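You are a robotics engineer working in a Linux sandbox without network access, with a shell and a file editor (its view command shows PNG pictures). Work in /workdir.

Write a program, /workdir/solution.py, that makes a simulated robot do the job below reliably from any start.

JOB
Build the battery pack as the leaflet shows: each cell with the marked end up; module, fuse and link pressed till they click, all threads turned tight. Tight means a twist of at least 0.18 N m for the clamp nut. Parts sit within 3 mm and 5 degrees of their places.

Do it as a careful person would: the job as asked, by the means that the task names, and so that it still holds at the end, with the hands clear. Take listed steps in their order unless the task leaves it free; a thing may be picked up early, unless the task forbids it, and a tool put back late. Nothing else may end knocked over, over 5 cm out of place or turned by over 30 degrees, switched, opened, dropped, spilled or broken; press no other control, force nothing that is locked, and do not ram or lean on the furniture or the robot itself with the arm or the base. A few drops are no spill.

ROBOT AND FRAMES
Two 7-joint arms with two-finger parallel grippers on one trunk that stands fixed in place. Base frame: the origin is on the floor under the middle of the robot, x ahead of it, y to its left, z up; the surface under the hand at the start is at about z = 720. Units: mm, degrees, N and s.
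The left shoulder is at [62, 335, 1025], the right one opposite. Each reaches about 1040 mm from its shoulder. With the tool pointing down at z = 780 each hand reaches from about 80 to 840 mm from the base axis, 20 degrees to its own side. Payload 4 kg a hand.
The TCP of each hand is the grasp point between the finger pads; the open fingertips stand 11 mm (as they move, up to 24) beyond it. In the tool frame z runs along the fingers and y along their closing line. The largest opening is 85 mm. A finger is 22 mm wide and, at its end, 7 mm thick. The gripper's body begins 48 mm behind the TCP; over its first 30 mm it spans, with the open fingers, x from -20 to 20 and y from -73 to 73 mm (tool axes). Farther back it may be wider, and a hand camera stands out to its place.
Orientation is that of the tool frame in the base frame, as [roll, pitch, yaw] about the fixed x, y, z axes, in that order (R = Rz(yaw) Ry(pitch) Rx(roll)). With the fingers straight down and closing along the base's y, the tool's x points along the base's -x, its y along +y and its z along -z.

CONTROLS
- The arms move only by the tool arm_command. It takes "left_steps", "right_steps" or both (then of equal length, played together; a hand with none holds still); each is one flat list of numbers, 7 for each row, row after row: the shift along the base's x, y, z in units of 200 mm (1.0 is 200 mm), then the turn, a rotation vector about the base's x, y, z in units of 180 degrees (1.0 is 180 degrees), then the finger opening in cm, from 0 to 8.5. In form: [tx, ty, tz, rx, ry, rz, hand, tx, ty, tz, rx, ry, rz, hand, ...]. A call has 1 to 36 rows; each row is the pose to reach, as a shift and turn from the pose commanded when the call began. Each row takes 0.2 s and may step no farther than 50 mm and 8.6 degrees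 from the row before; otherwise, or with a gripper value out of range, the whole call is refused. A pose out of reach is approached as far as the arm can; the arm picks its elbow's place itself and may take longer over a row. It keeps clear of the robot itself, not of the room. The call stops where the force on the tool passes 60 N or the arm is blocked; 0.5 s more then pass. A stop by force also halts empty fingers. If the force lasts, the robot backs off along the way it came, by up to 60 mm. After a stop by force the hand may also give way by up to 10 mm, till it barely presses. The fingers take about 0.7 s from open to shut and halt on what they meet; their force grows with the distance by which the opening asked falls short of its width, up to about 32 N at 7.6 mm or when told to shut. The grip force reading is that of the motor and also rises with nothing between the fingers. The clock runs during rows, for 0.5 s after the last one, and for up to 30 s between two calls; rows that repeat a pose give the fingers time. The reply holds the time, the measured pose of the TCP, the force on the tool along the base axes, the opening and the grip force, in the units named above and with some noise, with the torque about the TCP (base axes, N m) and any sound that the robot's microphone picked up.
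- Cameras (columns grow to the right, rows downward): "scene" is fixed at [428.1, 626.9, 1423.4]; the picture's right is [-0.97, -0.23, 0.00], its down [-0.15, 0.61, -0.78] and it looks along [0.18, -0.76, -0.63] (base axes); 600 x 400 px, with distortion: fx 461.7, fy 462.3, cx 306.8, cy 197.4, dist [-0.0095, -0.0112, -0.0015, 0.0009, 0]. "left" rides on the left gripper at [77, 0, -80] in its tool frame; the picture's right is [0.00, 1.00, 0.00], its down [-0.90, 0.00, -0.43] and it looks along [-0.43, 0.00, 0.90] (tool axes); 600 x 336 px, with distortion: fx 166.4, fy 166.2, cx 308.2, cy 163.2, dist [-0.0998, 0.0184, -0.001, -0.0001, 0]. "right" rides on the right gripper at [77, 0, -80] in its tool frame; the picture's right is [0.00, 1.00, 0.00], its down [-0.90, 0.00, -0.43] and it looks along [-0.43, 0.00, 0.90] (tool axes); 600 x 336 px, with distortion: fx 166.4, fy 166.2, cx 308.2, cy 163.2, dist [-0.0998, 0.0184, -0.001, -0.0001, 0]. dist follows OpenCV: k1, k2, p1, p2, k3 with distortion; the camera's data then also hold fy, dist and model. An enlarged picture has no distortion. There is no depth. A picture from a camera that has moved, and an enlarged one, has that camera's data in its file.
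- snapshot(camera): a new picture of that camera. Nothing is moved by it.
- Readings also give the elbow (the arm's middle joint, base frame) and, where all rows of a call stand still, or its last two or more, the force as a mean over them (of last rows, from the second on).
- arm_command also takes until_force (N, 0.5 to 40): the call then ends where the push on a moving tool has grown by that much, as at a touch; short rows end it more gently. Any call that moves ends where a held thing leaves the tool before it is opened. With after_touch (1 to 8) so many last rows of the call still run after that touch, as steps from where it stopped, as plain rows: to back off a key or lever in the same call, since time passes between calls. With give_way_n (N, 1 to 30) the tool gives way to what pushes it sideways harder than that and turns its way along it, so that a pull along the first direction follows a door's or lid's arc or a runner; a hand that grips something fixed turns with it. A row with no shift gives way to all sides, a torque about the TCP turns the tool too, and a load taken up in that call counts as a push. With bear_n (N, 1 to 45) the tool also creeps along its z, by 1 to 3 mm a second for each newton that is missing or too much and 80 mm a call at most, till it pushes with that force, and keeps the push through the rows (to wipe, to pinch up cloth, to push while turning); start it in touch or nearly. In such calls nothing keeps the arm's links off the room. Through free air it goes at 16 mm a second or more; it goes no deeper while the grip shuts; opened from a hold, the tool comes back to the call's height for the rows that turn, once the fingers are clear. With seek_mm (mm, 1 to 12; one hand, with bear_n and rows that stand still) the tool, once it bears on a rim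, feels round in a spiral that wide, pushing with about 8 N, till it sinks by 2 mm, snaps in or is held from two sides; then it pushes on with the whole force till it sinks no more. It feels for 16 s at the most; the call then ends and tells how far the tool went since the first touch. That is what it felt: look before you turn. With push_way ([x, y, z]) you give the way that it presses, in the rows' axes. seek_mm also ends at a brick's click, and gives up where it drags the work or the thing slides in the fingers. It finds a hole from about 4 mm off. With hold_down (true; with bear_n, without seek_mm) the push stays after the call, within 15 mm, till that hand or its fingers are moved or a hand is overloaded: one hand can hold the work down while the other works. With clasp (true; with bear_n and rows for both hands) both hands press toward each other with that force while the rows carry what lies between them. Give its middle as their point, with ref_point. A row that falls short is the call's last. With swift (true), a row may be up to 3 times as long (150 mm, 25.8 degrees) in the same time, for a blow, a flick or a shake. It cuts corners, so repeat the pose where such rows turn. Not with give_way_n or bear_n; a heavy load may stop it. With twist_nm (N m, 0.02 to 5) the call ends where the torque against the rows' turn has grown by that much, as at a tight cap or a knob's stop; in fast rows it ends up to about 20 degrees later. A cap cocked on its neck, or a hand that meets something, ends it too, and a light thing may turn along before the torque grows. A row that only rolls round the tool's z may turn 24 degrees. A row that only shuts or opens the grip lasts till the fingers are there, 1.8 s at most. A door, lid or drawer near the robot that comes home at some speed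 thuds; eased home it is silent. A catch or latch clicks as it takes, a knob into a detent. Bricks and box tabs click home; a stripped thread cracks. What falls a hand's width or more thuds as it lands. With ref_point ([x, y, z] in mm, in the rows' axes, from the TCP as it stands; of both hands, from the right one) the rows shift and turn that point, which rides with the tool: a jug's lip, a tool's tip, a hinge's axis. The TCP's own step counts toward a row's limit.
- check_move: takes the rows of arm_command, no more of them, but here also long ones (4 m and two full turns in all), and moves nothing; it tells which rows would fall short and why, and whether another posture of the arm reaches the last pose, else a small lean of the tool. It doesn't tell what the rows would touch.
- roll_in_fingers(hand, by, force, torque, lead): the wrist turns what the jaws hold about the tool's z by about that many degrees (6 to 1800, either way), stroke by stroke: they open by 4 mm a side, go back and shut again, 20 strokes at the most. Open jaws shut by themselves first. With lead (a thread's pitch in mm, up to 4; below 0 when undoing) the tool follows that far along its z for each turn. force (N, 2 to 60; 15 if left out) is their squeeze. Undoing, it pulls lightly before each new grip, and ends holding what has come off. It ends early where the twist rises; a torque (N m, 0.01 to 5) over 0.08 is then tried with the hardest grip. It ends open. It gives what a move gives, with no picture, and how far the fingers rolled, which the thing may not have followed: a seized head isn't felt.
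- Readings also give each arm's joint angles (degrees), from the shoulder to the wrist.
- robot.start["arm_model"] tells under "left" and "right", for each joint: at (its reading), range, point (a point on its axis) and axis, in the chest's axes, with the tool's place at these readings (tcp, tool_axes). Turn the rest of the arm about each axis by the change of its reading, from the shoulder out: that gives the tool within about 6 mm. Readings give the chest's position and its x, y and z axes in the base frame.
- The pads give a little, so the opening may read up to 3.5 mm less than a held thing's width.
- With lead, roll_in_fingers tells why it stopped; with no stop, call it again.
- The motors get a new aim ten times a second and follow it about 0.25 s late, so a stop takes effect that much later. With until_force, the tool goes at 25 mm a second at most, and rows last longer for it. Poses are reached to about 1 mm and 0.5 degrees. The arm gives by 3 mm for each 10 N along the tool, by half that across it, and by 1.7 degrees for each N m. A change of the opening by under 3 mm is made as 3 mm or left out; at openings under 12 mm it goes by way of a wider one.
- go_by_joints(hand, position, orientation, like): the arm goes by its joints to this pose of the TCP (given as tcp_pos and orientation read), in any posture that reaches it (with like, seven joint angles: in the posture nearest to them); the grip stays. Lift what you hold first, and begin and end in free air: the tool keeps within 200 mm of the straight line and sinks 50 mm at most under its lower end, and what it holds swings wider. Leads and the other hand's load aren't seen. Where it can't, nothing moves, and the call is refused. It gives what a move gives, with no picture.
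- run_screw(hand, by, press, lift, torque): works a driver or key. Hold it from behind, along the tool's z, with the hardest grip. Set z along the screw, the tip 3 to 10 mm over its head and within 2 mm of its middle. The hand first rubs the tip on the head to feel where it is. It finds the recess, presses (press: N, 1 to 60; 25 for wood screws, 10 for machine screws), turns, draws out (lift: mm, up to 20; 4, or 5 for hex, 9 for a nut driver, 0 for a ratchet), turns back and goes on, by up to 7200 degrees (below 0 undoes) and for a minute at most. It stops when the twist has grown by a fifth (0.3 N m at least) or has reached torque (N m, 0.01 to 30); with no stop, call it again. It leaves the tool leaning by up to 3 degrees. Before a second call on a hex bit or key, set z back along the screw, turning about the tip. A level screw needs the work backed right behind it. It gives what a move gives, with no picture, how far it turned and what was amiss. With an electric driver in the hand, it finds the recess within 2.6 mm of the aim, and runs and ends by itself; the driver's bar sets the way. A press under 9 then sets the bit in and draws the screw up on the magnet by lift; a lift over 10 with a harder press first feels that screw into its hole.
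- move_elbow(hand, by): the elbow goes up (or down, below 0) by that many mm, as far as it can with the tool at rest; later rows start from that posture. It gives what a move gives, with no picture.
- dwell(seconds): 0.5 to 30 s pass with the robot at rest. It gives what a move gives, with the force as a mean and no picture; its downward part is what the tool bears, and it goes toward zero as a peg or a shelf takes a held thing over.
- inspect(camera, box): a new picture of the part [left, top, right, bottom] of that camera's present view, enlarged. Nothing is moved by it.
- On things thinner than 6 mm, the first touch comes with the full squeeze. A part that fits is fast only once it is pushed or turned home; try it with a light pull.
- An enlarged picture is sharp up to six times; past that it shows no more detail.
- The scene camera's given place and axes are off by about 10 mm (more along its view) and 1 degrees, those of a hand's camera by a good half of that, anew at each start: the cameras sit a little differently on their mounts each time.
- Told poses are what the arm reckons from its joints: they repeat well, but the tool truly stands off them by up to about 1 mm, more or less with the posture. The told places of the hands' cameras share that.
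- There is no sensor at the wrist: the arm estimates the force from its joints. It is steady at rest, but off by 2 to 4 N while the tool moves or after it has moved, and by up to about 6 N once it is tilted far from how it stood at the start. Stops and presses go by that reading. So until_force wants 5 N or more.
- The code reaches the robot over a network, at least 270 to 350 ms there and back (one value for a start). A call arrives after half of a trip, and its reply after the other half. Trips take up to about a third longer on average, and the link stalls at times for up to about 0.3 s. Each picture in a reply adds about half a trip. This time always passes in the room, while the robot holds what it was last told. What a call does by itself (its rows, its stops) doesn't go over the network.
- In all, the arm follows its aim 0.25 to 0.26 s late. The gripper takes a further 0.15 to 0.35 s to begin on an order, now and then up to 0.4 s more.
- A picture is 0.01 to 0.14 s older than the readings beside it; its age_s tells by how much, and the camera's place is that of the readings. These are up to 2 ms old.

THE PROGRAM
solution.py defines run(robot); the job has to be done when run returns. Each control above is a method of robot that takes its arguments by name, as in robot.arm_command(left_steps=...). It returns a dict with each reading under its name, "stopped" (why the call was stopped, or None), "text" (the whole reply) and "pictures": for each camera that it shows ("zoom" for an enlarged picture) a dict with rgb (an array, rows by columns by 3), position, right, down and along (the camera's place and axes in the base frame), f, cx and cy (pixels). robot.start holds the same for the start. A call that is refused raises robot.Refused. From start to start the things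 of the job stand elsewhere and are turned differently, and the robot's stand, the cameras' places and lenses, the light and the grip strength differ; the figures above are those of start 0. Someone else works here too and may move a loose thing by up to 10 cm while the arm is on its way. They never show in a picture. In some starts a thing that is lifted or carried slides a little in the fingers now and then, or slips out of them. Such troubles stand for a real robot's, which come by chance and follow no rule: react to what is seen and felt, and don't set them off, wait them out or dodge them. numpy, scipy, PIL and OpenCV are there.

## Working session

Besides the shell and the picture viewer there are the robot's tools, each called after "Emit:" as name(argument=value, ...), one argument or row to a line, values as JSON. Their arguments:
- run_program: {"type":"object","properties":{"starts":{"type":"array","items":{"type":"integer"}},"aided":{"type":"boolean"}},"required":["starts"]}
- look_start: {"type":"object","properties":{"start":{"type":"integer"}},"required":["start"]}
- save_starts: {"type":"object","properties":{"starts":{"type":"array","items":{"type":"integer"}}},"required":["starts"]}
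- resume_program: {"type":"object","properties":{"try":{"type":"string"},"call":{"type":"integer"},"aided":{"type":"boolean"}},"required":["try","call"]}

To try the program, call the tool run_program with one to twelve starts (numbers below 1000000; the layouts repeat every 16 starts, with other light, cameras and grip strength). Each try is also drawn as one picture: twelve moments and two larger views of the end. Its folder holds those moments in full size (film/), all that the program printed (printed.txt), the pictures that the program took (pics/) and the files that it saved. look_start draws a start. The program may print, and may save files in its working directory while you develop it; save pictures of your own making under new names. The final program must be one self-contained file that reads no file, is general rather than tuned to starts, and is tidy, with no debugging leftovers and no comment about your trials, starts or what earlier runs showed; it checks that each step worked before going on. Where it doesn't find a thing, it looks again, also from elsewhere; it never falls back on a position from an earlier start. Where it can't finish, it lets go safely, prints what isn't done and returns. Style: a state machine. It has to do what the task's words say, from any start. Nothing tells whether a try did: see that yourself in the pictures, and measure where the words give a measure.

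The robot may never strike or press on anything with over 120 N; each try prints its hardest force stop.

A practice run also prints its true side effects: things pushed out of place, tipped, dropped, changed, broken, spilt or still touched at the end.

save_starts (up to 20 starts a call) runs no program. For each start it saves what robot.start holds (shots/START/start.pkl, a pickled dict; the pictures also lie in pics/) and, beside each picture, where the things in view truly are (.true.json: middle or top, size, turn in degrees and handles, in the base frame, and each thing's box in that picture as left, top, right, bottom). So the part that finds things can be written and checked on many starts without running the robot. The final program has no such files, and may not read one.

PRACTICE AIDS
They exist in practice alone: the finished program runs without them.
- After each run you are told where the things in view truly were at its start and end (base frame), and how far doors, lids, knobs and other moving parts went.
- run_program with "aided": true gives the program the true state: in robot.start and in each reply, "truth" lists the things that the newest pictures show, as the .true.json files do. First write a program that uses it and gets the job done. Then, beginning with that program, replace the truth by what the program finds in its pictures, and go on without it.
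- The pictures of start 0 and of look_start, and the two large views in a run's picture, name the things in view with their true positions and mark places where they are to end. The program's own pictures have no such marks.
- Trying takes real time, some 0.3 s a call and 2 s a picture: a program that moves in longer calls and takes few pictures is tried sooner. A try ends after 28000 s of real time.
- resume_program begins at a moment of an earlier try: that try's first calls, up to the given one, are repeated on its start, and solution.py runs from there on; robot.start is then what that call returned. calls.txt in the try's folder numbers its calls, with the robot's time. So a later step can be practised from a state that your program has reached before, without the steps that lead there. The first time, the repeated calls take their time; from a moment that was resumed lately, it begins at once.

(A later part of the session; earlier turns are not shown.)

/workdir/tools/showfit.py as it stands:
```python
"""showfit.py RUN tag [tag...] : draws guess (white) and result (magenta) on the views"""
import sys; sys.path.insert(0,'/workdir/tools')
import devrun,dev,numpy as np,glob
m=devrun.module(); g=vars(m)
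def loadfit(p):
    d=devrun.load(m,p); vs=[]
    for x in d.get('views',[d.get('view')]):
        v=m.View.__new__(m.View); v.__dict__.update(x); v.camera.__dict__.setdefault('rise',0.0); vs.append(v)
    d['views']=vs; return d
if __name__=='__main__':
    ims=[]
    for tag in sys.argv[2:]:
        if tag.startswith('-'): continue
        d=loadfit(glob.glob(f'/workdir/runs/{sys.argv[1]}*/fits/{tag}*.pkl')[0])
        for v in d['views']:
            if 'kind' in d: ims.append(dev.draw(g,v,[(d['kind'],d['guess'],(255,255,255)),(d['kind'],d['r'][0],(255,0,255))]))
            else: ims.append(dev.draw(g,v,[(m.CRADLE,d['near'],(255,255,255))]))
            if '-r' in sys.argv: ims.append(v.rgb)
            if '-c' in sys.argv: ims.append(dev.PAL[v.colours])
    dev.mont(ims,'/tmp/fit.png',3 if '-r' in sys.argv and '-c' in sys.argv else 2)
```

Emit:
run_program(
  starts=[506,522,538,480,481,482,484,485,488,489,491,492],
  aided=true,
)

```text
start 506: the program ran to its end; ended at 286 s after 42 calls; force stops 0; side effects: none; picture: runs/051_start506/film.png
truly, at the start (base frame, mm): pack cradle middle [733.0, 40.0, 765.0], turned -94.0 degrees; pack cell middle [575.0, 354.0, 752.0], turned 25.0 degrees; pack cell middle [743.0, 394.0, 752.0], turned 56.0 degrees; pack cell middle [618.0, 324.0, 752.0], turned 49.0 degrees; pack cell middle [715.0, 323.0, 758.0], turned -90.0 degrees; pack cell middle [588.0, 224.0, 752.0], turned 161.0 degrees; pack cell middle [715.0, 277.0, 758.0], turned -90.0 degrees; pack cell middle [633.0, 171.0, 752.0], turned -65.0 degrees; pack cell middle [772.0, 256.0, 752.0], turned -163.0 degrees; cell clamp middle [631.0, -1.0, 726.0], turned 82.0 degrees; contact strip middle [619.0, -7.0, 738.0],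 turned -100.0 degrees; clamp nut middle [671.0, -200.0, 727.0], turned 85.0 degrees; clamp nut middle [776.0, -230.0, 727.0], turned -102.0 degrees; guard module middle [527.0, -162.0, 729.0], turned 60.0 degrees; pack fuse middle [620.0, -161.0, 724.0], turned -129.0 degrees; arming link middle [632.0, -304.0, 726.0], turned 171.0 degrees
truly, at the end (base frame, mm): pack cradle middle [733.0, 40.0, 765.0], turned -94.0 degrees; pack cell middle [575.0, 354.0, 752.0], turned 25.0 degrees; pack cell middle [743.0, 394.0, 752.0], turned 56.0 degrees; pack cell middle [618.0, 324.0, 752.0], turned 49.0 degrees; pack cell middle [715.0, 323.0, 758.0], turned -90.0 degrees; pack cell middle [588.0, 224.0, 752.0], turned 161.0 degrees; pack cell middle [715.0, 277.0, 758.0], turned -90.0 degrees; pack cell middle [633.0, 171.0, 752.0], turned -65.0 degrees; pack cell middle [772.0, 256.0, 752.0], turned -163.0 degrees; cell clamp middle [632.0, 3.0, 726.0], turned 75.0 degrees; contact strip middle [579.0, 4.0, 731.0], turned -83.0 degrees; clamp nut middle [671.0, -200.0, 727.0], turned 85.0 degrees; clamp nut middle [776.0, -230.0, 727.0], turned -102.0 degrees; guard module middle [527.0, -162.0, 729.0], turned 60.0 degrees; pack fuse middle [620.0, -161.0, 724.0], turned -129.0 degrees; arming link middle [632.0, -304.0, 726.0], turned 171.0 degrees
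Not done: cell 1 (plus up), cell 3 (plus up), cell 5 (plus up), cell 7 (plus up), cell 2 (minus up), cell 4 (minus up), cell 6 (minus up), cell 8 (minus up), clamp, contact strip, right nut, left nut, guard module, fuse, link

start 522: the program ran to its end; ended at 350 s after 97 calls; force stops 0; side effects: none; picture: runs/051_start522/film.png
truly, at the start (base frame, mm): pack cradle middle [733.0, 40.0, 765.0], turned -94.0 degrees; pack cell middle [575.0, 354.0, 752.0], turned 25.0 degrees; pack cell middle [743.0, 394.0, 752.0], turned 56.0 degrees; pack cell middle [618.0, 324.0, 752.0], turned 49.0 degrees; pack cell middle [715.0, 323.0, 758.0], turned -90.0 degrees; pack cell middle [588.0, 224.0, 752.0], turned 161.0 degrees; pack cell middle [715.0, 277.0, 758.0], turned -90.0 degrees; pack cell middle [633.0, 171.0, 752.0], turned -65.0 degrees; pack cell middle [772.0, 256.0, 752.0], turned -163.0 degrees; cell clamp middle [631.0, -1.0, 726.0], turned 82.0 degrees; contact strip middle [619.0, -7.0, 738.0], turned -100.0 degrees; clamp nut middle [671.0, -200.0, 727.0], turned 85.0 degrees; clamp nut middle [776.0, -230.0, 727.0], turned -102.0 degrees; guard module middle [527.0, -162.0, 729.0], turned 60.0 degrees; pack fuse middle [620.0, -161.0, 724.0], turned -129.0 degrees; arming link middle [632.0, -304.0, 726.0], turned 171.0 degrees
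truly, at the end (base frame, mm): pack cradle middle [734.0, 40.0, 765.0], turned -94.0 degrees; pack cell middle [575.0, 354.0, 752.0], turned 25.0 degrees; pack cell middle [743.0, 394.0, 752.0], turned 56.0 degrees; pack cell middle [618.0, 324.0, 752.0], turned 49.0 degrees; pack cell middle [715.0, 323.0, 758.0], turned -90.0 degrees; pack cell middle [588.0, 224.0, 752.0], turned 161.0 degrees; pack cell middle [715.0, 277.0, 758.0], turned -90.0 degrees; pack cell middle [633.0, 171.0, 752.0], turned -65.0 degrees; pack cell middle [772.0, 256.0, 752.0], turned -163.0 degrees; cell clamp middle [629.0, 2.0, 726.0], turned 76.0 degrees; contact strip middle [545.0, -5.0, 729.0], turned -56.0 degrees; clamp nut middle [671.0, -200.0, 727.0], turned 85.0 degrees; clamp nut middle [776.0, -230.0, 727.0], turned -102.0 degrees; guard module middle [527.0, -162.0, 729.0], turned 60.0 degrees; pack fuse middle [620.0, -161.0, 724.0], turned -129.0 degrees; arming link middle [632.0, -304.0, 726.0], turned 171.0 degrees
Not done: cell 1 (plus up), cell 3 (plus up), cell 5 (plus up), cell 7 (plus up), cell 2 (minus up), cell 4 (minus up), cell 6 (minus up), cell 8 (minus up), clamp, contact strip, right nut, left nut, guard module, fuse, link

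start 538: the program ran to its end; ended at 248 s after 53 calls; force stops 0; side effects: bp strip on the floor; picture: runs/051_start538/film.png
truly, at the start (base frame, mm): pack cradle middle [733.0, 40.0, 765.0], turned -94.0 degrees; pack cell middle [575.0, 354.0, 752.0], turned 25.0 degrees; pack cell middle [743.0, 394.0, 752.0], turned 56.0 degrees; pack cell middle [618.0, 324.0, 752.0], turned 49.0 degrees; pack cell middle [715.0, 323.0, 758.0], turned -90.0 degrees; pack cell middle [588.0, 224.0, 752.0], turned 161.0 degrees; pack cell middle [715.0, 277.0, 758.0], turned -90.0 degrees; pack cell middle [633.0, 171.0, 752.0], turned -65.0 degrees; pack cell middle [772.0, 256.0, 752.0], turned -163.0 degrees; cell clamp middle [631.0, -1.0, 726.0], turned 82.0 degrees; contact strip middle [619.0, -7.0, 738.0], turned -100.0 degrees; clamp nut middle [671.0, -200.0, 727.0], turned 85.0 degrees; clamp nut middle [776.0, -230.0, 727.0], turned -102.0 degrees; guard module middle [527.0, -162.0, 729.0], turned 60.0 degrees; pack fuse middle [620.0, -161.0, 724.0], turned -129.0 degrees; arming link middle [631.0, -304.0, 726.0], turned 171.0 degrees
truly, at the end (base frame, mm): 
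Not done: cell 1 (plus up), cell 3 (plus up), cell 5 (plus up), cell 7 (plus up), cell 2 (minus up), cell 4 (minus up), cell 6 (minus up), cell 8 (minus up), clamp, contact strip, right nut, left nut, guard module, fuse, link

start 480: the program ran to its end; ended at 2636 s after 1022 calls; force stops 0; side effects: none; picture: runs/051_start480/film.png
truly, at the start (base frame, mm): pack cradle middle [727.0, -100.0, 765.0], turned -95.0 degrees; pack cell middle [618.0, 236.0, 752.0], turned 120.0 degrees; pack cell middle [771.0, 178.0, 752.0], turned -130.0 degrees; pack cell middle [546.0, 215.0, 752.0], turned -146.0 degrees; pack cell middle [715.0, 173.0, 758.0], turned -90.0 degrees; pack cell middle [613.0, 99.0, 752.0], turned 98.0 degrees; pack cell middle [715.0, 127.0, 758.0], turned -90.0 degrees; pack cell middle [588.0, 152.0, 752.0], turned -79.0 degrees; pack cell middle [772.0, 80.0, 752.0], turned 18.0 degrees; cell clamp middle [635.0, -100.0, 726.0], turned -90.0 degrees; contact strip middle [593.0, -80.0, 733.0], turned 90.0 degrees; clamp nut middle [545.0, -262.0, 727.0], turned -126.0 degrees; clamp nut middle [649.0, -423.0, 727.0], turned -107.0 degrees; guard module middle [774.0, -475.0, 729.0], turned 175.0 degrees; pack fuse middle [648.0, -316.0, 724.0], turned 73.0 degrees; arming link middle [578.0, -448.0, 726.0], turned 50.0 degrees
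truly, at the end (base frame, mm): pack cradle middle [641.0, -70.0, 765.0], turned -95.0 degrees; pack cell middle [660.0, -84.0, 764.0], turned 41.0 degrees; pack cell middle [654.0, -156.0, 764.0], turned 125.0 degrees; pack cell middle [658.0, -108.0, 764.0], turned 111.0 degrees; pack cell middle [662.0, -60.0, 764.0], turned -63.0 degrees; pack cell middle [668.0, 12.0, 764.0], turned 171.0 degrees; pack cell middle [666.0, -12.0, 764.0], turned -62.0 degrees; pack cell middle [664.0, -36.0, 764.0], turned -143.0 degrees; pack cell middle [656.0, -132.0, 764.0], turned -32.0 degrees; cell clamp middle [661.0, -72.0, 793.0], turned -95.0 degrees; contact strip middle [660.0, -72.0, 805.0], turned 85.0 degrees; clamp nut middle [670.0, 34.0, 810.0], turned 8.0 degrees; clamp nut middle [652.0, -179.0, 810.0], turned -135.0 degrees; guard module middle [619.0, -8.0, 742.0], turned -95.0 degrees; pack fuse middle [613.0, -80.0, 749.0], turned 85.0 degrees; arming link middle [543.0, 36.0, 726.0], turned 180.0 degrees
Setback in fetch: the nut is not where it was
Not done: link

start 481: the program ran to its end; ended at 1723 s after 645 calls; force stops 0; side effects: none; picture: runs/051_start481/film.png
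truly, at the start (base frame, mm): pack cradle middle [697.0, -71.0, 765.0], turned -88.0 degrees; pack cell middle [526.0, 252.0, 752.0], turned 63.0 degrees; pack cell middle [719.0, 263.0, 752.0], turned 41.0 degrees; pack cell middle [494.0, 183.0, 752.0], turned 112.0 degrees; pack cell middle [665.0, 223.0, 758.0], turned -90.0 degrees; pack cell middle [538.0, 159.0, 752.0], turned 21.0 degrees; pack cell middle [665.0, 177.0, 758.0], turned -90.0 degrees; pack cell middle [542.0, -205.0, 752.0], turned -18.0 degrees; pack cell middle [715.0, 158.0, 752.0], turned 10.0 degrees; cell clamp middle [585.0, -50.0, 726.0], turned -90.0 degrees; contact strip middle [542.0, 14.0, 738.0], turned 105.0 degrees; clamp nut middle [722.0, -289.0, 727.0], turned 66.0 degrees; clamp nut middle [496.0, -230.0, 727.0], turned -17.0 degrees; guard module middle [587.0, -384.0, 729.0], turned 176.0 degrees; pack fuse middle [598.0, -206.0, 724.0], turned -23.0 degrees; arming link middle [491.0, -164.0, 726.0], turned 31.0 degrees
truly, at the end (base frame, mm): pack cradle middle [657.0, -37.0, 765.0], turned -91.0 degrees; pack cell middle [677.0, -1.0, 764.0], turned -74.0 degrees; pack cell middle [676.0, -74.0, 764.0], turned 76.0 degrees; pack cell middle [676.0, -97.0, 764.0], turned -13.0 degrees; pack cell middle [677.0, 22.0, 764.0], turned 147.0 degrees; pack cell middle [676.0, -50.0, 764.0], turned -56.0 degrees; pack cell middle [677.0, -25.0, 764.0], turned 134.0 degrees; pack cell middle [678.0, 47.0, 764.0], turned 156.0 degrees; pack cell middle [675.0, -122.0, 764.0], turned 169.0 degrees; cell clamp middle [676.0, -38.0, 793.0], turned -91.0 degrees; contact strip middle [676.0, -37.0, 805.0], turned 89.0 degrees; clamp nut middle [678.0, 69.0, 810.0], turned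 148.0 degrees; clamp nut middle [675.0, -145.0, 810.0], turned 115.0 degrees; guard module middle [630.0, 23.0, 742.0], turned -91.0 degrees; pack fuse middle [629.0, -49.0, 749.0], turned 89.0 degrees; arming link middle [629.0, -112.0, 750.0], turned 89.0 degrees
The battery pack is built.

start 482: the program ran to its end; ended at 2570 s after 1050 calls; force stops 0; side effects: none; picture: runs/051_start482/film.png
truly, at the start (base frame, mm): pack cradle middle [740.0, 0.0, 765.0], turned -90.0 degrees; pack cell middle [635.0, 364.0, 752.0], turned 20.0 degrees; pack cell middle [775.0, 344.0, 752.0], turned 59.0 degrees; pack cell middle [561.0, 203.0, 752.0], turned 141.0 degrees; pack cell middle [715.0, 273.0, 758.0], turned -90.0 degrees; pack cell middle [603.0, 262.0, 752.0], turned -129.0 degrees; pack cell middle [715.0, 227.0, 758.0], turned -90.0 degrees; pack cell middle [568.0, 160.0, 752.0], turned 141.0 degrees; pack cell middle [773.0, 165.0, 752.0], turned -95.0 degrees; cell clamp middle [650.0, -5.0, 726.0], turned -95.0 degrees; contact strip middle [547.0, 7.0, 738.0], turned -86.0 degrees; clamp nut middle [626.0, -210.0, 727.0], turned -107.0 degrees; clamp nut middle [533.0, -215.0, 727.0], turned 153.0 degrees; guard module middle [628.0, -338.0, 729.0], turned -96.0 degrees; pack fuse middle [702.0, -377.0, 724.0], turned -12.0 degrees; arming link middle [765.0, -219.0, 726.0], turned 128.0 degrees
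truly, at the end (base frame, mm): pack cradle middle [677.0, 0.0, 765.0], turned -91.0 degrees; pack cell middle [696.0, -60.0, 764.0], turned 59.0 degrees; pack cell middle [697.0, -37.0, 764.0], turned 29.0 degrees; pack cell middle [697.0, -13.0, 764.0], turned -136.0 degrees; pack cell middle [699.0, 59.0, 764.0], turned 122.0 degrees; pack cell middle [698.0, 35.0, 764.0], turned -99.0 degrees; pack cell middle [698.0, 11.0, 764.0], turned -126.0 degrees; pack cell middle [699.0, 83.0, 764.0], turned 122.0 degrees; pack cell middle [695.0, -84.0, 764.0], turned 156.0 degrees; cell clamp middle [697.0, -1.0, 793.0], turned -91.0 degrees; contact strip middle [697.0, -1.0, 805.0], turned -91.0 degrees; clamp nut middle [695.0, -107.0, 810.0], turned -170.0 degrees; clamp nut middle [699.0, 107.0, 810.0], turned 18.0 degrees; guard module middle [651.0, 60.0, 742.0], turned -91.0 degrees; pack fuse middle [650.0, -12.0, 749.0], turned 89.0 degrees; arming link middle [575.0, 136.0, 726.0], turned -180.0 degrees
Setback in work_in: the contact strip stopped 4.2 mm over its seat
Setback in work_in: the contact strip stopped 4.1 mm over its seat
Setback in work_in: the guard module stopped 7.9 mm over its seat
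Setback in work_in: the guard module stopped 8.0 mm over its seat
Setback in work_in: the guard module stopped 7.3 mm over its seat
Setback in fetch: the fingers shut to 0 mm, not to 24 mm
Not done: link

start 484: the program ran to its end; ended at 2578 s after 1020 calls; force stops 0; side effects: none; picture: runs/051_start484/film.png
truly, at the start (base frame, mm): pack cradle middle [745.0, -1.0, 765.0], turned -91.0 degrees; pack cell middle [540.0, 303.0, 752.0], turned 74.0 degrees; pack cell middle [771.0, 337.0, 752.0], turned -174.0 degrees; pack cell middle [585.0, 274.0, 752.0], turned -71.0 degrees; pack cell middle [710.0, 276.0, 758.0], turned -89.0 degrees; pack cell middle [549.0, 175.0, 752.0], turned 116.0 degrees; pack cell middle [711.0, 230.0, 758.0], turned -89.0 degrees; pack cell middle [608.0, 182.0, 752.0], turned 132.0 degrees; pack cell middle [774.0, 187.0, 752.0], turned -109.0 degrees; cell clamp middle [638.0, -4.0, 726.0], turned -89.0 degrees; contact strip middle [579.0, -6.0, 738.0], turned -111.0 degrees; clamp nut middle [592.0, -296.0, 727.0], turned 87.0 degrees; clamp nut middle [608.0, -234.0, 727.0], turned 50.0 degrees; guard module middle [735.0, -429.0, 729.0], turned -82.0 degrees; pack fuse middle [551.0, -205.0, 724.0], turned 128.0 degrees; arming link middle [701.0, -427.0, 726.0], turned 91.0 degrees
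truly, at the end (base frame, mm): pack cradle middle [680.0, 7.0, 765.0], turned -94.0 degrees; pack cell middle [699.0, -6.0, 764.0], turned 144.0 degrees; pack cell middle [697.0, -30.0, 764.0], turned -103.0 degrees; pack cell middle [702.0, 41.0, 764.0], turned -133.0 degrees; pack cell middle [704.0, 65.0, 764.0], turned 133.0 degrees; pack cell middle [705.0, 89.0, 764.0], turned 97.0 degrees; pack cell middle [700.0, 17.0, 764.0], turned 131.0 degrees; pack cell middle [696.0, -54.0, 764.0], turned 66.0 degrees; pack cell middle [694.0, -78.0, 764.0], turned -168.0 degrees; cell clamp middle [700.0, 5.0, 793.0], turned -94.0 degrees; contact strip middle [699.0, 5.0, 805.0], turned -94.0 degrees; clamp nut middle [692.0, -101.0, 810.0], turned 43.0 degrees; clamp nut middle [707.0, 112.0, 810.0], turned 34.0 degrees; guard module middle [657.0, 69.0, 742.0], turned -94.0 degrees; pack fuse middle [652.0, -3.0, 749.0], turned 86.0 degrees; arming link middle [562.0, -140.0, 726.0], turned -90.0 degrees
Setback in fetch: the fingers shut to 0 mm, not to 24 mm
Setback in work_in: the guard module stopped 6.1 mm over its seat
Not done: link

start 485: the program ran to its end; ended at 1845 s after 735 calls; force stops 0; side effects: none; picture: runs/051_start485/film.png
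truly, at the start (base frame, mm): pack cradle middle [730.0, -120.0, 765.0], turned -91.0 degrees; pack cell middle [610.0, 246.0, 752.0], turned -156.0 degrees; pack cell middle [772.0, 192.0, 752.0], turned -142.0 degrees; pack cell middle [542.0, 169.0, 752.0], turned 173.0 degrees; pack cell middle [715.0, 173.0, 758.0], turned -90.0 degrees; pack cell middle [597.0, 120.0, 752.0], turned -107.0 degrees; pack cell middle [715.0, 127.0, 758.0], turned -90.0 degrees; pack cell middle [554.0, 113.0, 752.0], turned 100.0 degrees; pack cell middle [776.0, 41.0, 752.0], turned 161.0 degrees; cell clamp middle [635.0, -100.0, 726.0], turned -90.0 degrees; contact strip middle [594.0, -105.0, 738.0], turned 79.0 degrees; clamp nut middle [666.0, -375.0, 727.0], turned -127.0 degrees; clamp nut middle [511.0, -99.0, 727.0], turned -130.0 degrees; guard module middle [539.0, -393.0, 729.0], turned -80.0 degrees; pack fuse middle [596.0, -314.0, 724.0], turned 71.0 degrees; arming link middle [633.0, -261.0, 726.0], turned 109.0 degrees
truly, at the end (base frame, mm): pack cradle middle [536.0, 43.0, 759.0], turned 2.0 degrees; pack cell middle [572.0, 40.0, 741.0], turned 175.0 degrees; pack cell middle [620.0, 42.0, 742.0], turned -21.0 degrees; pack cell middle [596.0, 41.0, 741.0], turned 178.0 degrees; pack cell middle [524.0, 38.0, 740.0], turned -4.0 degrees; pack cell middle [500.0, 37.0, 739.0], turned 12.0 degrees; pack cell middle [476.0, 36.0, 738.0], turned -2.0 degrees; pack cell middle [452.0, 35.0, 738.0], turned -176.0 degrees; pack cell middle [548.0, 39.0, 740.0], turned 154.0 degrees; cell clamp middle [535.0, 67.0, 735.0], turned 2.0 degrees; contact strip middle [535.0, 79.0, 733.0], turned 2.0 degrees; clamp nut middle [428.0, 79.0, 730.0], turned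 6.0 degrees; clamp nut middle [641.0, 87.0, 734.0], turned -131.0 degrees; guard module middle [476.0, 23.0, 789.0], turned 2.0 degrees; pack fuse middle [547.0, 38.0, 787.0], turned -179.0 degrees; arming link middle [633.0, -261.0, 726.0], turned 109.0 degrees
Setback in work_in: the fuse has gone astray beside its socket
Setback in set_down: the fuse came down on something
Setback in recover: the left arm was held up: stopped in row 4 (left hand): the held thing left the tool; the commanded pose is now the measured one
Setback in survey: the cradle was not seen
Setback in survey: the cradle was not seen
Setback in survey: the cradle was not seen
Setback in survey: the cradle was not seen
Not done: fuse, link

start 488: the program ran to its end; ended at 1752 s after 700 calls; force stops 0; side effects: none; picture: runs/051_start488/film.png
truly, at the start (base frame, mm): pack cradle middle [731.0, -66.0, 765.0], turned -94.0 degrees; pack cell middle [532.0, 197.0, 752.0], turned -81.0 degrees; pack cell middle [786.0, 285.0, 752.0], turned -58.0 degrees; pack cell middle [606.0, 108.0, 752.0], turned -164.0 degrees; pack cell middle [715.0, 223.0, 758.0], turned -90.0 degrees; pack cell middle [559.0, 121.0, 752.0], turned -33.0 degrees; pack cell middle [715.0, 177.0, 758.0], turned -90.0 degrees; pack cell middle [598.0, 200.0, 752.0], turned 78.0 degrees; pack cell middle [778.0, 84.0, 752.0], turned -69.0 degrees; cell clamp middle [635.0, -50.0, 726.0], turned -90.0 degrees; contact strip middle [544.0, -245.0, 728.0], turned -81.0 degrees; clamp nut middle [517.0, 4.0, 727.0], turned -50.0 degrees; clamp nut middle [660.0, -365.0, 727.0], turned 93.0 degrees; guard module middle [771.0, -323.0, 729.0], turned -164.0 degrees; pack fuse middle [651.0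, -239.0, 724.0], turned -102.0 degrees; arming link middle [723.0, -428.0, 726.0], turned -166.0 degrees
truly, at the end (base frame, mm): pack cradle middle [663.0, -31.0, 765.0], turned -96.0 degrees; pack cell middle [682.0, -45.0, 764.0], turned 6.0 degrees; pack cell middle [676.0, -93.0, 764.0], turned -131.0 degrees; pack cell middle [692.0, 50.0, 764.0], turned -95.0 degrees; pack cell middle [684.0, -21.0, 764.0], turned -51.0 degrees; pack cell middle [674.0, -117.0, 764.0], turned 57.0 degrees; pack cell middle [689.0, 27.0, 764.0], turned -63.0 degrees; pack cell middle [687.0, 3.0, 764.0], turned 13.0 degrees; pack cell middle [679.0, -69.0, 764.0], turned 110.0 degrees; cell clamp middle [683.0, -33.0, 793.0], turned -96.0 degrees; contact strip middle [683.0, -34.0, 805.0], turned 84.0 degrees; clamp nut middle [671.0, -139.0, 810.0], turned 9.0 degrees; clamp nut middle [695.0, 73.0, 810.0], turned -102.0 degrees; guard module middle [643.0, 32.0, 742.0], turned -97.0 degrees; pack fuse middle [635.0, -40.0, 749.0], turned 84.0 degrees; arming link middle [628.0, -102.0, 750.0], turned 84.0 degrees
Setback in fetch: the right arm was held up: stopped in row 6 (right hand): the held thing left the tool; the commanded pose is now the measured one
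The battery pack is built.

start 489: the program ran to its end; ended at 2344 s after 911 calls; force stops 0; side effects: none; picture: runs/051_start489/film.png
truly, at the start (base frame, mm): pack cradle middle [690.0, -19.0, 765.0], turned -95.0 degrees; pack cell middle [506.0, 336.0, 752.0], turned -53.0 degrees; pack cell middle [704.0, 365.0, 752.0], turned 160.0 degrees; pack cell middle [491.0, 243.0, 752.0], turned -175.0 degrees; pack cell middle [665.0, 273.0, 758.0], turned -90.0 degrees; pack cell middle [615.0, 227.0, 758.0], turned -90.0 degrees; pack cell middle [665.0, 227.0, 758.0], turned -90.0 degrees; pack cell middle [530.0, 180.0, 752.0], turned 128.0 degrees; pack cell middle [675.0, 143.0, 752.0], turned 54.0 degrees; cell clamp middle [597.0, 15.0, 726.0], turned -92.0 degrees; contact strip middle [501.0, -39.0, 737.0], turned -82.0 degrees; clamp nut middle [614.0, -183.0, 727.0], turned 79.0 degrees; clamp nut middle [544.0, -283.0, 727.0], turned -96.0 degrees; guard module middle [708.0, -376.0, 729.0], turned -153.0 degrees; pack fuse middle [600.0, -257.0, 724.0], turned 46.0 degrees; arming link middle [725.0, -188.0, 726.0], turned 154.0 degrees
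truly, at the end (base frame, mm): pack cradle middle [693.0, 22.0, 765.0], turned -96.0 degrees; pack cell middle [717.0, 55.0, 764.0], turned 167.0 degrees; pack cell middle [704.0, -64.0, 764.0], turned 179.0 degrees; pack cell middle [706.0, -40.0, 764.0], turned 71.0 degrees; pack cell middle [720.0, 79.0, 764.0], turned 129.0 degrees; pack cell middle [709.0, -16.0, 764.0], turned 70.0 degrees; pack cell middle [714.0, 31.0, 764.0], turned 128.0 degrees; pack cell middle [712.0, 8.0, 764.0], turned -134.0 degrees; pack cell middle [722.0, 103.0, 764.0], turned 63.0 degrees; cell clamp middle [713.0, 19.0, 793.0], turned -96.0 degrees; contact strip middle [713.0, 19.0, 805.0], turned -96.0 degrees; clamp nut middle [701.0, -87.0, 810.0], turned 176.0 degrees; clamp nut middle [724.0, 126.0, 810.0], turned 139.0 degrees; guard module middle [673.0, 84.0, 742.0], turned -96.0 degrees; pack fuse middle [665.0, 13.0, 749.0], turned 84.0 degrees; arming link middle [498.0, -114.0, 726.0], turned -150.0 degrees
Setback in fetch: the fingers shut to 0 mm, not to 15 mm
Not done: link

start 491: the program ran to its end; ended at 2172 s after 938 calls; force stops 1, the hardest at 60 N; side effects: none; picture: runs/051_start491/film.png
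truly, at the start (base frame, mm): pack cradle middle [684.0, -115.0, 765.0], turned -91.0 degrees; pack cell middle [492.0, 239.0, 752.0], turned 3.0 degrees; pack cell middle [714.0, 145.0, 752.0], turned 162.0 degrees; pack cell middle [503.0, 158.0, 752.0], turned -17.0 degrees; pack cell middle [665.0, 173.0, 758.0], turned -90.0 degrees; pack cell middle [541.0, 129.0, 752.0], turned 161.0 degrees; pack cell middle [665.0, 127.0, 758.0], turned -90.0 degrees; pack cell middle [585.0, 18.0, 752.0], turned -48.0 degrees; pack cell middle [710.0, 49.0, 752.0], turned -95.0 degrees; cell clamp middle [593.0, -156.0, 726.0], turned -82.0 degrees; contact strip middle [544.0, -134.0, 734.0], turned -86.0 degrees; clamp nut middle [494.0, -429.0, 727.0], turned -172.0 degrees; clamp nut middle [514.0, 29.0, 727.0], turned -13.0 degrees; guard module middle [478.0, -268.0, 729.0], turned -78.0 degrees; pack fuse middle [585.0, -385.0, 724.0], turned 52.0 degrees; arming link middle [595.0, -448.0, 726.0], turned -29.0 degrees
truly, at the end (base frame, mm): pack cradle middle [566.0, 38.0, 771.0], turned 119.0 degrees; pack cell middle [556.0, 74.0, 753.0], turned 108.0 degrees; pack cell middle [545.0, 95.0, 753.0], turned -79.0 degrees; pack cell middle [568.0, 53.0, 753.0], turned 114.0 degrees; pack cell middle [580.0, 32.0, 753.0], turned 62.0 degrees; pack cell middle [592.0, 11.0, 753.0], turned -71.0 degrees; pack cell middle [603.0, -10.0, 753.0], turned 99.0 degrees; pack cell middle [615.0, -31.0, 754.0], turned 106.0 degrees; pack cell middle [533.0, 116.0, 753.0], turned 91.0 degrees; cell clamp middle [551.0, 30.0, 742.0], turned 119.0 degrees; contact strip middle [541.0, 24.0, 736.0], turned 119.0 degrees; clamp nut middle [590.0, -71.0, 735.0], turned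 1.0 degrees; clamp nut middle [485.0, 116.0, 735.0], turned 112.0 degrees; guard module middle [604.0, -9.0, 806.0], turned 120.0 degrees; pack fuse middle [486.0, -3.0, 724.0], turned -55.0 degrees; arming link middle [595.0, -448.0, 726.0], turned -29.0 degrees
Setback in fetch: the right arm was held up: stopped in row 6 (right hand): the held thing left the tool; the commanded pose is now the measured one
Setback in fetch: the fingers shut to 0 mm, not to 25 mm
Setback in work_in: the fuse has gone astray beside its socket
Setback in set_down: the fuse came down on something
Setback in set_down: the left arm was held up: stopped in row 4 (left hand): the force on the tool passed its limit at 60 N (the readings are from after the stop); the commanded pose is now the measured one
Setback in survey: the cradle was not seen
Setback in survey: the cradle was not seen
Setback in survey: the cradle was not seen
Setback in survey: the cradle was not seen
Not done: fuse, link

start 492: the program ran to its end; ended at 2415 s after 997 calls; force stops 0; side effects: none; picture: runs/051_start492/film.png
truly, at the start (base frame, mm): pack cradle middle [726.0, -61.0, 765.0], turned -89.0 degrees; pack cell middle [552.0, 284.0, 752.0], turned 100.0 degrees; pack cell middle [593.0, 262.0, 752.0], turned -165.0 degrees; pack cell middle [596.0, 221.0, 752.0], turned 178.0 degrees; pack cell middle [715.0, 223.0, 758.0], turned -90.0 degrees; pack cell middle [620.0, 156.0, 752.0], turned 27.0 degrees; pack cell middle [715.0, 177.0, 758.0], turned -90.0 degrees; pack cell middle [591.0, 107.0, 752.0], turned 10.0 degrees; pack cell middle [773.0, 91.0, 752.0], turned -121.0 degrees; cell clamp middle [642.0, -78.0, 726.0], turned -92.0 degrees; contact strip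 middle [574.0, -57.0, 738.0], turned -100.0 degrees; clamp nut middle [595.0, -362.0, 727.0], turned 153.0 degrees; clamp nut middle [586.0, -298.0, 727.0], turned 37.0 degrees; guard module middle [669.0, -312.0, 729.0], turned 9.0 degrees; pack fuse middle [748.0, -462.0, 724.0], turned -29.0 degrees; arming link middle [717.0, -401.0, 726.0], turned 136.0 degrees
truly, at the end (base frame, mm): pack cradle middle [667.0, -28.0, 765.0], turned -90.0 degrees; pack cell middle [688.0, -87.0, 764.0], turned -168.0 degrees; pack cell middle [687.0, -15.0, 764.0], turned 151.0 degrees; pack cell middle [687.0, 9.0, 764.0], turned -111.0 degrees; pack cell middle [687.0, 33.0, 764.0], turned -115.0 degrees; pack cell middle [688.0, -39.0, 764.0], turned -75.0 degrees; pack cell middle [688.0, -111.0, 764.0], turned 78.0 degrees; pack cell middle [687.0, 57.0, 764.0], turned 97.0 degrees; pack cell middle [688.0, -63.0, 764.0], turned -146.0 degrees; cell clamp middle [687.0, -28.0, 793.0], turned 90.0 degrees; contact strip middle [687.0, -28.0, 805.0], turned -90.0 degrees; clamp nut middle [688.0, -134.0, 810.0], turned 23.0 degrees; clamp nut middle [687.0, 80.0, 810.0], turned 45.0 degrees; guard module middle [640.0, 32.0, 742.0], turned -89.0 degrees; pack fuse middle [640.0, -40.0, 749.0], turned 90.0 degrees; arming link middle [561.0, 68.0, 726.0], turned 180.0 degrees
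Setback in insert: the right arm was held up: stopped in row 9 (right hand): the held thing left the tool; the commanded pose is now the measured one
Setback in drag: the fingertips did not come down where they should
Not done: link
```

```bash
cd /workdir; for s in 506 522 538; do grep "variant\|^W\|REL\|cwd" runs/051_start$s/log.txt | cut -c1-150; done
```

```text
cwd /workdir/runs/051_start506
variant 1
    REL [-11.05  -7.61  12.  ] yaw -2.0 tilts 0 2 clamp [631.0, -1.0, 726.0]
W [34.5, 34.5, 34.5, 33.9, 33.9, 33.9, 33.9, 33.6, 33.6, 33.6, 33.6, 33.6, 33.6, 32.7, 32.7]
    REL [-15.01  -8.17  12.  ] yaw -5.0 tilts 0 1 clamp [630.0, -1.0, 726.0]
W 280.1 [50.1, 49.5, 48.9, 50.7, 27.6, 27.6, 27.6, 27.6]
    REL [-50.23 -13.46  12.  ] yaw 20.0 tilts 1 95 clamp [632.0, 3.0, 728.0]
    REL [-51.45 -12.75   5.  ] yaw 22.0 tilts 0 163 clamp [632.0, 3.0, 726.0]
cwd /workdir/runs/051_start522
variant 2
    REL [-11.05  -7.61  12.  ] yaw -2.0 tilts 0 2 clamp [631.0, -1.0, 726.0]
W [34.3, 34.3, 34.3, 34.0, 34.0, 34.0, 33.7, 33.7, 33.7, 33.7, 32.8, 32.5, 32.0]
    REL [-15.01  -8.17  12.  ] yaw -6.0 tilts 0 1 clamp [630.0, -1.0, 726.0]
W 228.1 [51.2, 50.8, 50.3, 50.0, 49.6, 49.1, 48.8, 50.0]
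    REL [-15.7   -9.57  11.  ] yaw -3.0 tilts 0 2 clamp [630.0, 0.0, 727.0]
W 343.9 [50.8, 27.5, 27.5, 27.5, 27.5, 27.5, 27.5, 27.5]
    REL [-79.81 -27.11   2.  ] yaw 48.0 tilts 0 179 clamp [629.0, 2.0, 727.0]
    REL [-79.81 -27.11   3.  ] yaw 48.0 tilts 0 179 clamp [629.0, 2.0, 726.0]
cwd /workdir/runs/051_start538
variant 0
    REL [-11.05  -7.61  12.  ] yaw -2.0 tilts 0 2 clamp [631.0, -1.0, 726.0]
W [34.4, 34.4, 34.0, 34.0, 34.0, 33.6, 33.6, 32.8, 32.0]
    REL [-14.02  -8.03  12.  ] yaw -5.0 tilts 0 1 clamp [629.0, -1.0, 726.0]
W 241.7 [50.0, 48.8, 50.0, 0.0, 0.0, 0.0, 0.0, 0.0]
    REL hidden
    REL hidden
```

```bash
cd /workdir; for s in 485 491; do grep -B12 -A22 "gone astray" runs/051_start$s/log.txt | cut -c1-185 | grep -v "^  truth"; echo; done; grep "^FETCH.*link" runs/051_start{480,489}/log.txt | cut -c20-150 | sed -n '1,4p;20,23p'
```

```text
  #588 t1621 l  p[542.5  46.1 806.7] w28.9 F[-2  1 -1] e[ 0.4 -0.3 -0.3] 
INSERT #588 t1621
  #590 t1629 l  p[553.7 -81.6 861. ] w28.9 F[-1  0  0] e[ 0.1 -0.1 -0.2] 
  label (14, array([-0.56, -0.12,  0.35,  0.24]))
  fit 592_o36 check_hold fuse step [ 2.22  0.    1.22  0.   -0.03  0.  ] [1.] err [-0.17 -0.82 -2.7 ] tilt 0.1/0
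  #594 t1633 l  p[590.9 -81.1 860.2] w28.9 F[-2  1  1] e[ 0.2  0.6 -0.2] 
  #595 t1634 l  p[591.1 -82.  817.3] w28.9 F[-2  0 -1] e[ 0.4 -0.3  0. ] 
  #596 t1637 l {'until_force': 8} p[590.8 -81.7 775.6] w28.9 F[-2  1  0] e[ 0.1 -0.  -0.4] S[ 0.1 -0.1 13.4]0.2deg,y-0.1 
  #597 t1640 l {'until_force': 8} p[590.6 -81.8 772.3] w28.9 F[-2  0  0] e[-0.1 -0.1 12. ] S[-0.1 -0.2 10.1]0.1deg,y-0.1 stopped in row 8 (left hand): the force on the tool changed by a
WORK_IN #597 t1640
  #598 t1644 l {'rock': 8} p[591.  -82.2 772.1] w28.9 F[-1  0  8] e[ 1.2 -1.3 -0.2] S[ 0.4 -0.6 10.1]0.6deg,y-0.1 
  #599 t1652 l {'bear_n': 9, 'seek_mm': 2.5} p[592.8 -78.9 766.2] w28.9 F[-2  1  2] e[ 3.1  2.1 -0.9] S[1.9 2.7 3.7]1.0deg,y-0.1 the left tool went since the first touch: [2.1, 3.3, -5.
PRINT Setback in work_in: the fuse has gone astray beside its socket
RECOVER #599 t1652
  #600 t1653 l  p[592.8 -79.  766.3] w28.9 F[-2  1  1] e[ 0.  -0.1  0.1] 
  #601 t1656 l  p[592.3 -78.8 876.1] w28.9 F[-2  2 -8] e[-0.5  0.1 -0.3] 
  #602 t1657 r  p[ 401.2 -520.2 1019.4] w37.7 F[-2 -2 -1] e[0.1 0.1 0. ] 
SET_DOWN #602 t1657
  #604 t1666 l  p[544.7  47.8 860.8] w28.9 F[-2  0 -7] e[ 0.8 -0.1  0.4] 
  fit 605_o37 check_hold fuse step [ 0.04  0.    0.09  0.   -0.01 -0.  ] [0.] err [-0.88 -1.57  3.98] tilt 90.2/91
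  fit 605_o38 check_hold fuse step [ 4.09  0.04  0.89  0.   -0.12 -0.  ] [0.95] err [-0.81  0.73  0.56] tilt 90.3/91
  #606 t1668 l  p[548.3  45.  811.1] w28.9 F[-4  6 26] e[ 4.4  0.3 18.9] 
  #607 t1669 l {'until_force': 6} p[549.6  45.6 813. ] w28.9 F[-2  0  2] e[ 5.7  0.9 62.3] stopped in row 3 (left hand): the force on the tool changed by as much as was asked; the comma
PRINT Setback in set_down: the fuse came down on something
RECOVER #607 t1669
  #608 t1670 l  p[549.3  46.2 812.8] w28.9 F[-3  0  3] e[-0.3  0.6 -0.2] 
  #609 t1672 l  p[549.6  45.2 838.5] w0.0 F[-2  0 -2] e[ -0.   -0.4 -40.2] stopped in row 4 (left hand): the held thing left the tool; the commanded pose is now the measured one
    tq [-0.03, -0.03, -0.13] [('cradle', [536, 43, 759], 2.0), ('cell', [572, 40, 741], 80), ('cell', [620, 42, 742], 80), ('cell', [596, 41, 741], 100), ('cell', [524, 38, 740], 80), (
PRINT Setback in recover: the left arm was held up: stopped in row 4 (left hand): the held thing left the tool; the commanded pose is now the measured one
RECOVER #610 t1672
  #611 t1674 l  p[549.7  45.3 838.3] w0.0 F[-2  0 -1] e[ 0.1  0.1 -0.2] 
  #612 t1676 l  p[550.3  45.1 878.9] w0.0 F[-2  0  0] e[ 0.7 -0.1  0.2] 

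  #776 t1910 l  p[495.9  76.6 806.7] w28.8 F[-1  1  1] e[-0.2  0.4  0.2] 
INSERT #776 t1910
  #778 t1918 l  p[548.4 -99.8 862.1] w28.8 F[1 2 1] e[ 0.2 -0.1 -0.3] 
  label (15, array([ 0.31, -0.69, -0.03, -0.  ]))
  fit 780_o36 check_hold fuse step [ 1.27  0.    0.66  0.   -0.02 -0.  ] [1.] err [-0.03 -1.1  -2.77] tilt 0.3/1
  #782 t1922 l  p[ 587.4 -100.9  862.1] w28.8 F[ 0  2 -1] e[ 0.3 -0.5  0.1] 
  #783 t1923 l  p[ 586.7 -100.3  818.8] w28.8 F[-1  1  0] e[-0.4  0.1  0.4] 
  #784 t1926 l {'until_force': 8} p[ 586.9 -100.2  777.2] w28.8 F[0 1 0] e[-0.2  0.2  0.1] S[-0.2  0.1 13.8]0.1deg,y-0.2 
  #785 t1928 l {'until_force': 8} p[ 587.8 -101.   772.5] w28.8 F[1 3 2] e[ 0.7 -0.6 11.1] S[ 0.7 -0.7  9.1]0.1deg,y-0.2 stopped in row 8 (left hand): the force on the tool changed by a
WORK_IN #785 t1928
  #786 t1933 l {'rock': 8} p[ 587.5 -100.8  772.2] w28.8 F[-1  2  8] e[ 1.3 -1.1 -0.3] S[ 0.5 -0.4  9.1]0.8deg,y-0.1 
  #787 t1948 l {'bear_n': 9, 'seek_mm': 2.5} p[588.  -97.2 765.4] w28.8 F[0 1 1] e[ 1.8  2.5 -1.9] S[0.8 2.9 1.7]1.2deg,y-0.3 the left tool went since the first touch: [0.7, 3.8, -6.9] 
PRINT Setback in work_in: the fuse has gone astray beside its socket
RECOVER #787 t1948
  #788 t1950 l  p[588.  -97.2 765.4] w28.8 F[0 2 0] e[0. 0. 0.] 
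  #789 t1953 l  p[588.  -97.3 877.5] w28.8 F[  0   2 -10] e[-0.  -0.1 -0.3] 
  #790 t1954 r  p[ 400.4 -519.7 1018.6] w37.6 F[ 0 -1  0] e[0.3 0.2 0. ] 
SET_DOWN #790 t1954
  #792 t1963 l  p[539.1  50.5 859. ] w28.8 F[ 0  1 -5] e[ 0.1  0.2 -0.9] 
  fit 793_o37 check_hold fuse step [-0.66 -0.01 -0.56 -0.   -0.01  0.  ] [0.53] err [-0.39 -5.    0.5 ] tilt 90.2/102
  fit 793_o38 check_hold fuse step [ 1.55  0.01 -3.54  0.   -0.17  0.  ] [0.54] err [-0.38 -1.33  1.06] tilt 90.4/102
  fit 793_o39 check_hold fuse step [ 2.02  0.03 -1.92  0.   -9.97  0.  ] [0.86] err [-0.36 -2.06  0.53] tilt 100.2/102
  #794 t1965 l  p[543.   39.3 816.8] w29.2 F[-5  4 42] e[ 4.  -3.4 27.9] 
  #795 t1967 l {'until_force': 6} p[543.4  40.2 817.6] w28.8 F[-2  2  1] e[ 4.4 -2.5 70.2] stopped in row 2 (left hand): the force on the tool changed by as much as was asked; the comma
PRINT Setback in set_down: the fuse came down on something
RECOVER #795 t1967
  #796 t1968 l  p[543.1  40.7 817.8] w28.8 F[-3  1  0] e[-0.3  0.5  0.2] 
  #797 t1970 l  p[544.1  41.  877.1] w28.8 F[-1  1 -6] e[ 0.7  0.8 -0.9] 
  #798 t1971 r  p[ 400.4 -519.9 1018.6] w37.6 F[ 1 -1 -1] e[-0.  -0.2 -0. ] 
SET_DOWN #798 t1971
  #800 t1980 l  p[528.6  36.8 860. ] w28.8 F[ 1  0 -8] e[-0.  -0.1 -1.5] 
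  #801 t1981 l  p[528.7  36.9 860.2] w28.8 F[ 1  0 -8] e[ 0.1 -0.  -1.3] 
  fit 802_o40 check_hold fuse step [-0.23 -0.   -0.17 -0.   -0.    0.  ] [0.12] err [ 0.14 -1.19 -1.79] tilt 99.9/94

og.txt:FETCH #705 t1805 link>[543.   40.6] [ 581.37 -450.94  726.  ] r+0/140:0.0 r+0/-90:0.1
og.txt:FETCH #719 t1836 link>link [543.   40.6 726. ] l+45/-90:0.0 l+45/175:2.2
og.txt:FETCH #725 t1851 link>link [541.18  38.89 726.  ] r-45/-90:0.0 r-45/-4:4.6
og.txt:FETCH #731 t1867 link>link [542.6   40.16 726.  ] l+45/-89:0.0 l+45/175:2.2
og.txt:FETCH #803 t2053 link>link [542.63  40.17 725.96] l+45/-89:0.0 l+45/175:2.2
og.txt:FETCH #809 t2069 link>link [541.1   38.84 725.96] r-45/-90:0.0 r-45/-4:4.6
og.txt:FETCH #815 t2085 link>link [542.46  40.56 725.96] l+45/-89:0.0 l+45/175:2.2
og.txt:FETCH #821 t2101 link>[557.23  99.8 ] [541.07  39.1  725.95] l+0/179:0.0 l+0/-90:0.0
```

```bash
cd /workdir; grep -A12 "FETCH #719" runs/051_start480/log.txt | cut -c1-185; for s in 481 482 484 488 489 492; do echo $s $(grep "^FETCH.*\(link>link\|fuse>fuse\|module>guard\)" runs/051_start$s/log.txt | sed 's/.*t[0-9]* \([a-z]*\).*\] /\1 /' | head -6 | tr '\n' ';'); done;  for s in 464 466 467 470 471 477; do echo $s $(grep "^FETCH.*\(link>link\|fuse>fuse\|module>guard\)" runs/048_start$s/log.txt | sed 's/.*t[0-9]* \([a-z]*\).*\] /\1 /' | head -6 | tr '\n' ';'); done; t=$(grep -A8 "FETCH #719" runs/051_start480/log.txt | grep -o "fit [0-9]*_p[0-9]*" | cut -c5-); t2=$(grep -A8 "FETCH #725" runs/051_start480/log.txt | grep -o "fit [0-9]*_p[0-9]*" | cut -c5-); python3 tools/showfit.py 051_start480 $t $t2
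```

```text
FETCH #719 t1836 link>link [543.   40.6 726. ] l+45/-90:0.0 l+45/175:2.2
  #721 t1841 r  p[ 399.9 -520.7 1018.4] w30.8 F[ 0  1 -2] e[-0.5 -0.1 -0.4] 
  #723 t1850 l  p[543.5  49.  826. ] w30.8 F[-2  2  2] e[ 0.3 -0.3  0.3] 
  #724 t1851 l  p[543.1  49.3 807.7] w30.8 F[-2  2  2] e[-0.1  0.   0.5] 
  fit 725_p30 confirm link step [ -1.82  -1.71  -0.     0.    -0.   179.9 ] [0.96 0.94] err [-1.81  7.89 -0.  ] tilt 90.0/90
CHOOSE #725 t1851
FETCH #725 t1851 link>link [541.18  38.89 726.  ] r-45/-90:0.0 r-45/-4:4.6
  #727 t1860 l  p[ 401.   520.8 1019.2] w30.8 F[-2 -1  0] e[-0.2 -0.1  0.3] 
  #728 t1862 l  p[ 401.   520.7 1019.2] w30.8 F[-2 -1  0] e[-0.2 -0.2  0.3] 
  #730 t1867 r  p[540.7  28.1 805.2] w30.8 F[ 3 -1 -1] e[-0.1 -0.1 -0.3] 
  fit 731_p31 confirm link step [   1.42    1.27   -0.      0.      0.   -179.85] [0.96 0.92] err [-0.39 -0.84 -0.  ] tilt 90.0/90
CHOOSE #731 t1867
FETCH #731 t1867 link>link [542.6   40.16 726.  ] l+45/-89:0.0 l+45/175:2.2
481 guard r-15/86:0.0 r-15/179:0.2;fuse r+45/67:0.0 r+45/179:3.4;link r-55/-59:0.1 r-55/0:2.9;
482 guard r-15/173:0.2 r-15/178:0.3;guard l-15/89:0.5 l-15/178:0.2;guard r+15/-90:0.1 r+15/-1:0.8;fuse r+45/77:2.0 r+45/178:2.9;link l+45/-90:0.0 l+45/178:2.2;link l+45/90:0.6 l+45/178:2.2;
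484 guard r-15/-171:0.1 r-15/176:0.4;guard r-15/-168:0.1 r-15/176:0.3;fuse r+45/-60:0.0 r+45/176:2.7;link l+45/0:0.2 l+45/176:2.3;link l+45/0:0.2 l+45/176:2.3;link l+45/0:0.2 l+45/176:2.3;
488 guard l-15/90:0.1 l-15/174:0.2;fuse l-55/168:1.5 l-55/-5:2.6;link r-45/103:0.1 r-45/-6:4.1;
489 guard r-15/117:0.0 r-15/173:0.4;fuse r+45/-60:0.0 r+45/173:2.5;link r+45/-60:0.0 r+45/173:2.5;link l+45/-150:1.2 l+45/173:2.6;link r+45/-60:0.0 r+45/173:2.5;link r+45/119:0.0 r+45/173:2.5;
492 guard r-15/-90:0.0 r-15/-179:0.2;fuse r-45/-119:0.2 r-45/0:4.4;link l+45/-90:0.0 l+45/-179:2.1;link l-45/-90:0.7 l-45/0:3.2;link l+45/-90:0.0 l+45/-179:2.1;link l-45/-90:0.7 l-45/0:3.2;
464 guard r-15/84:1.9 r-15/176:0.2;fuse l-55/60:0.1 l-55/-3:1.6;link l-55/60:0.1 l-55/-3:1.5;
466 guard r+15/-6:0.3 r+15/0:0.3;fuse r-55/-90:0.0 r-55/0:1.6;link l-55/90:0.3 l-55/0:1.4;
467 guard r+15/-76:0.0 r+15/-5:0.2;fuse r-45/-52:0.3 r-45/-5:3.5;link l-55/-120:0.1 l-55/-5:1.7;
470 guard l+0/-120:0.0 l+0/-179:0.3;fuse r+45/68:0.4 r+45/-179:2.6;link r-45/-65:0.1 r-45/0:2.6;
471 guard r+15/92:0.0 r+15/-5:0.4;fuse r+45/48:1.0 r+45/174:2.6;link r-55/-90:0.0 r-55/-5:1.4;
477 guard l+0/-90:0.1 l+0/-179:0.3;fuse r-55/-90:0.0 r-55/0:1.6;link r-55/116:0.0 r-55/0:1.5;
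```

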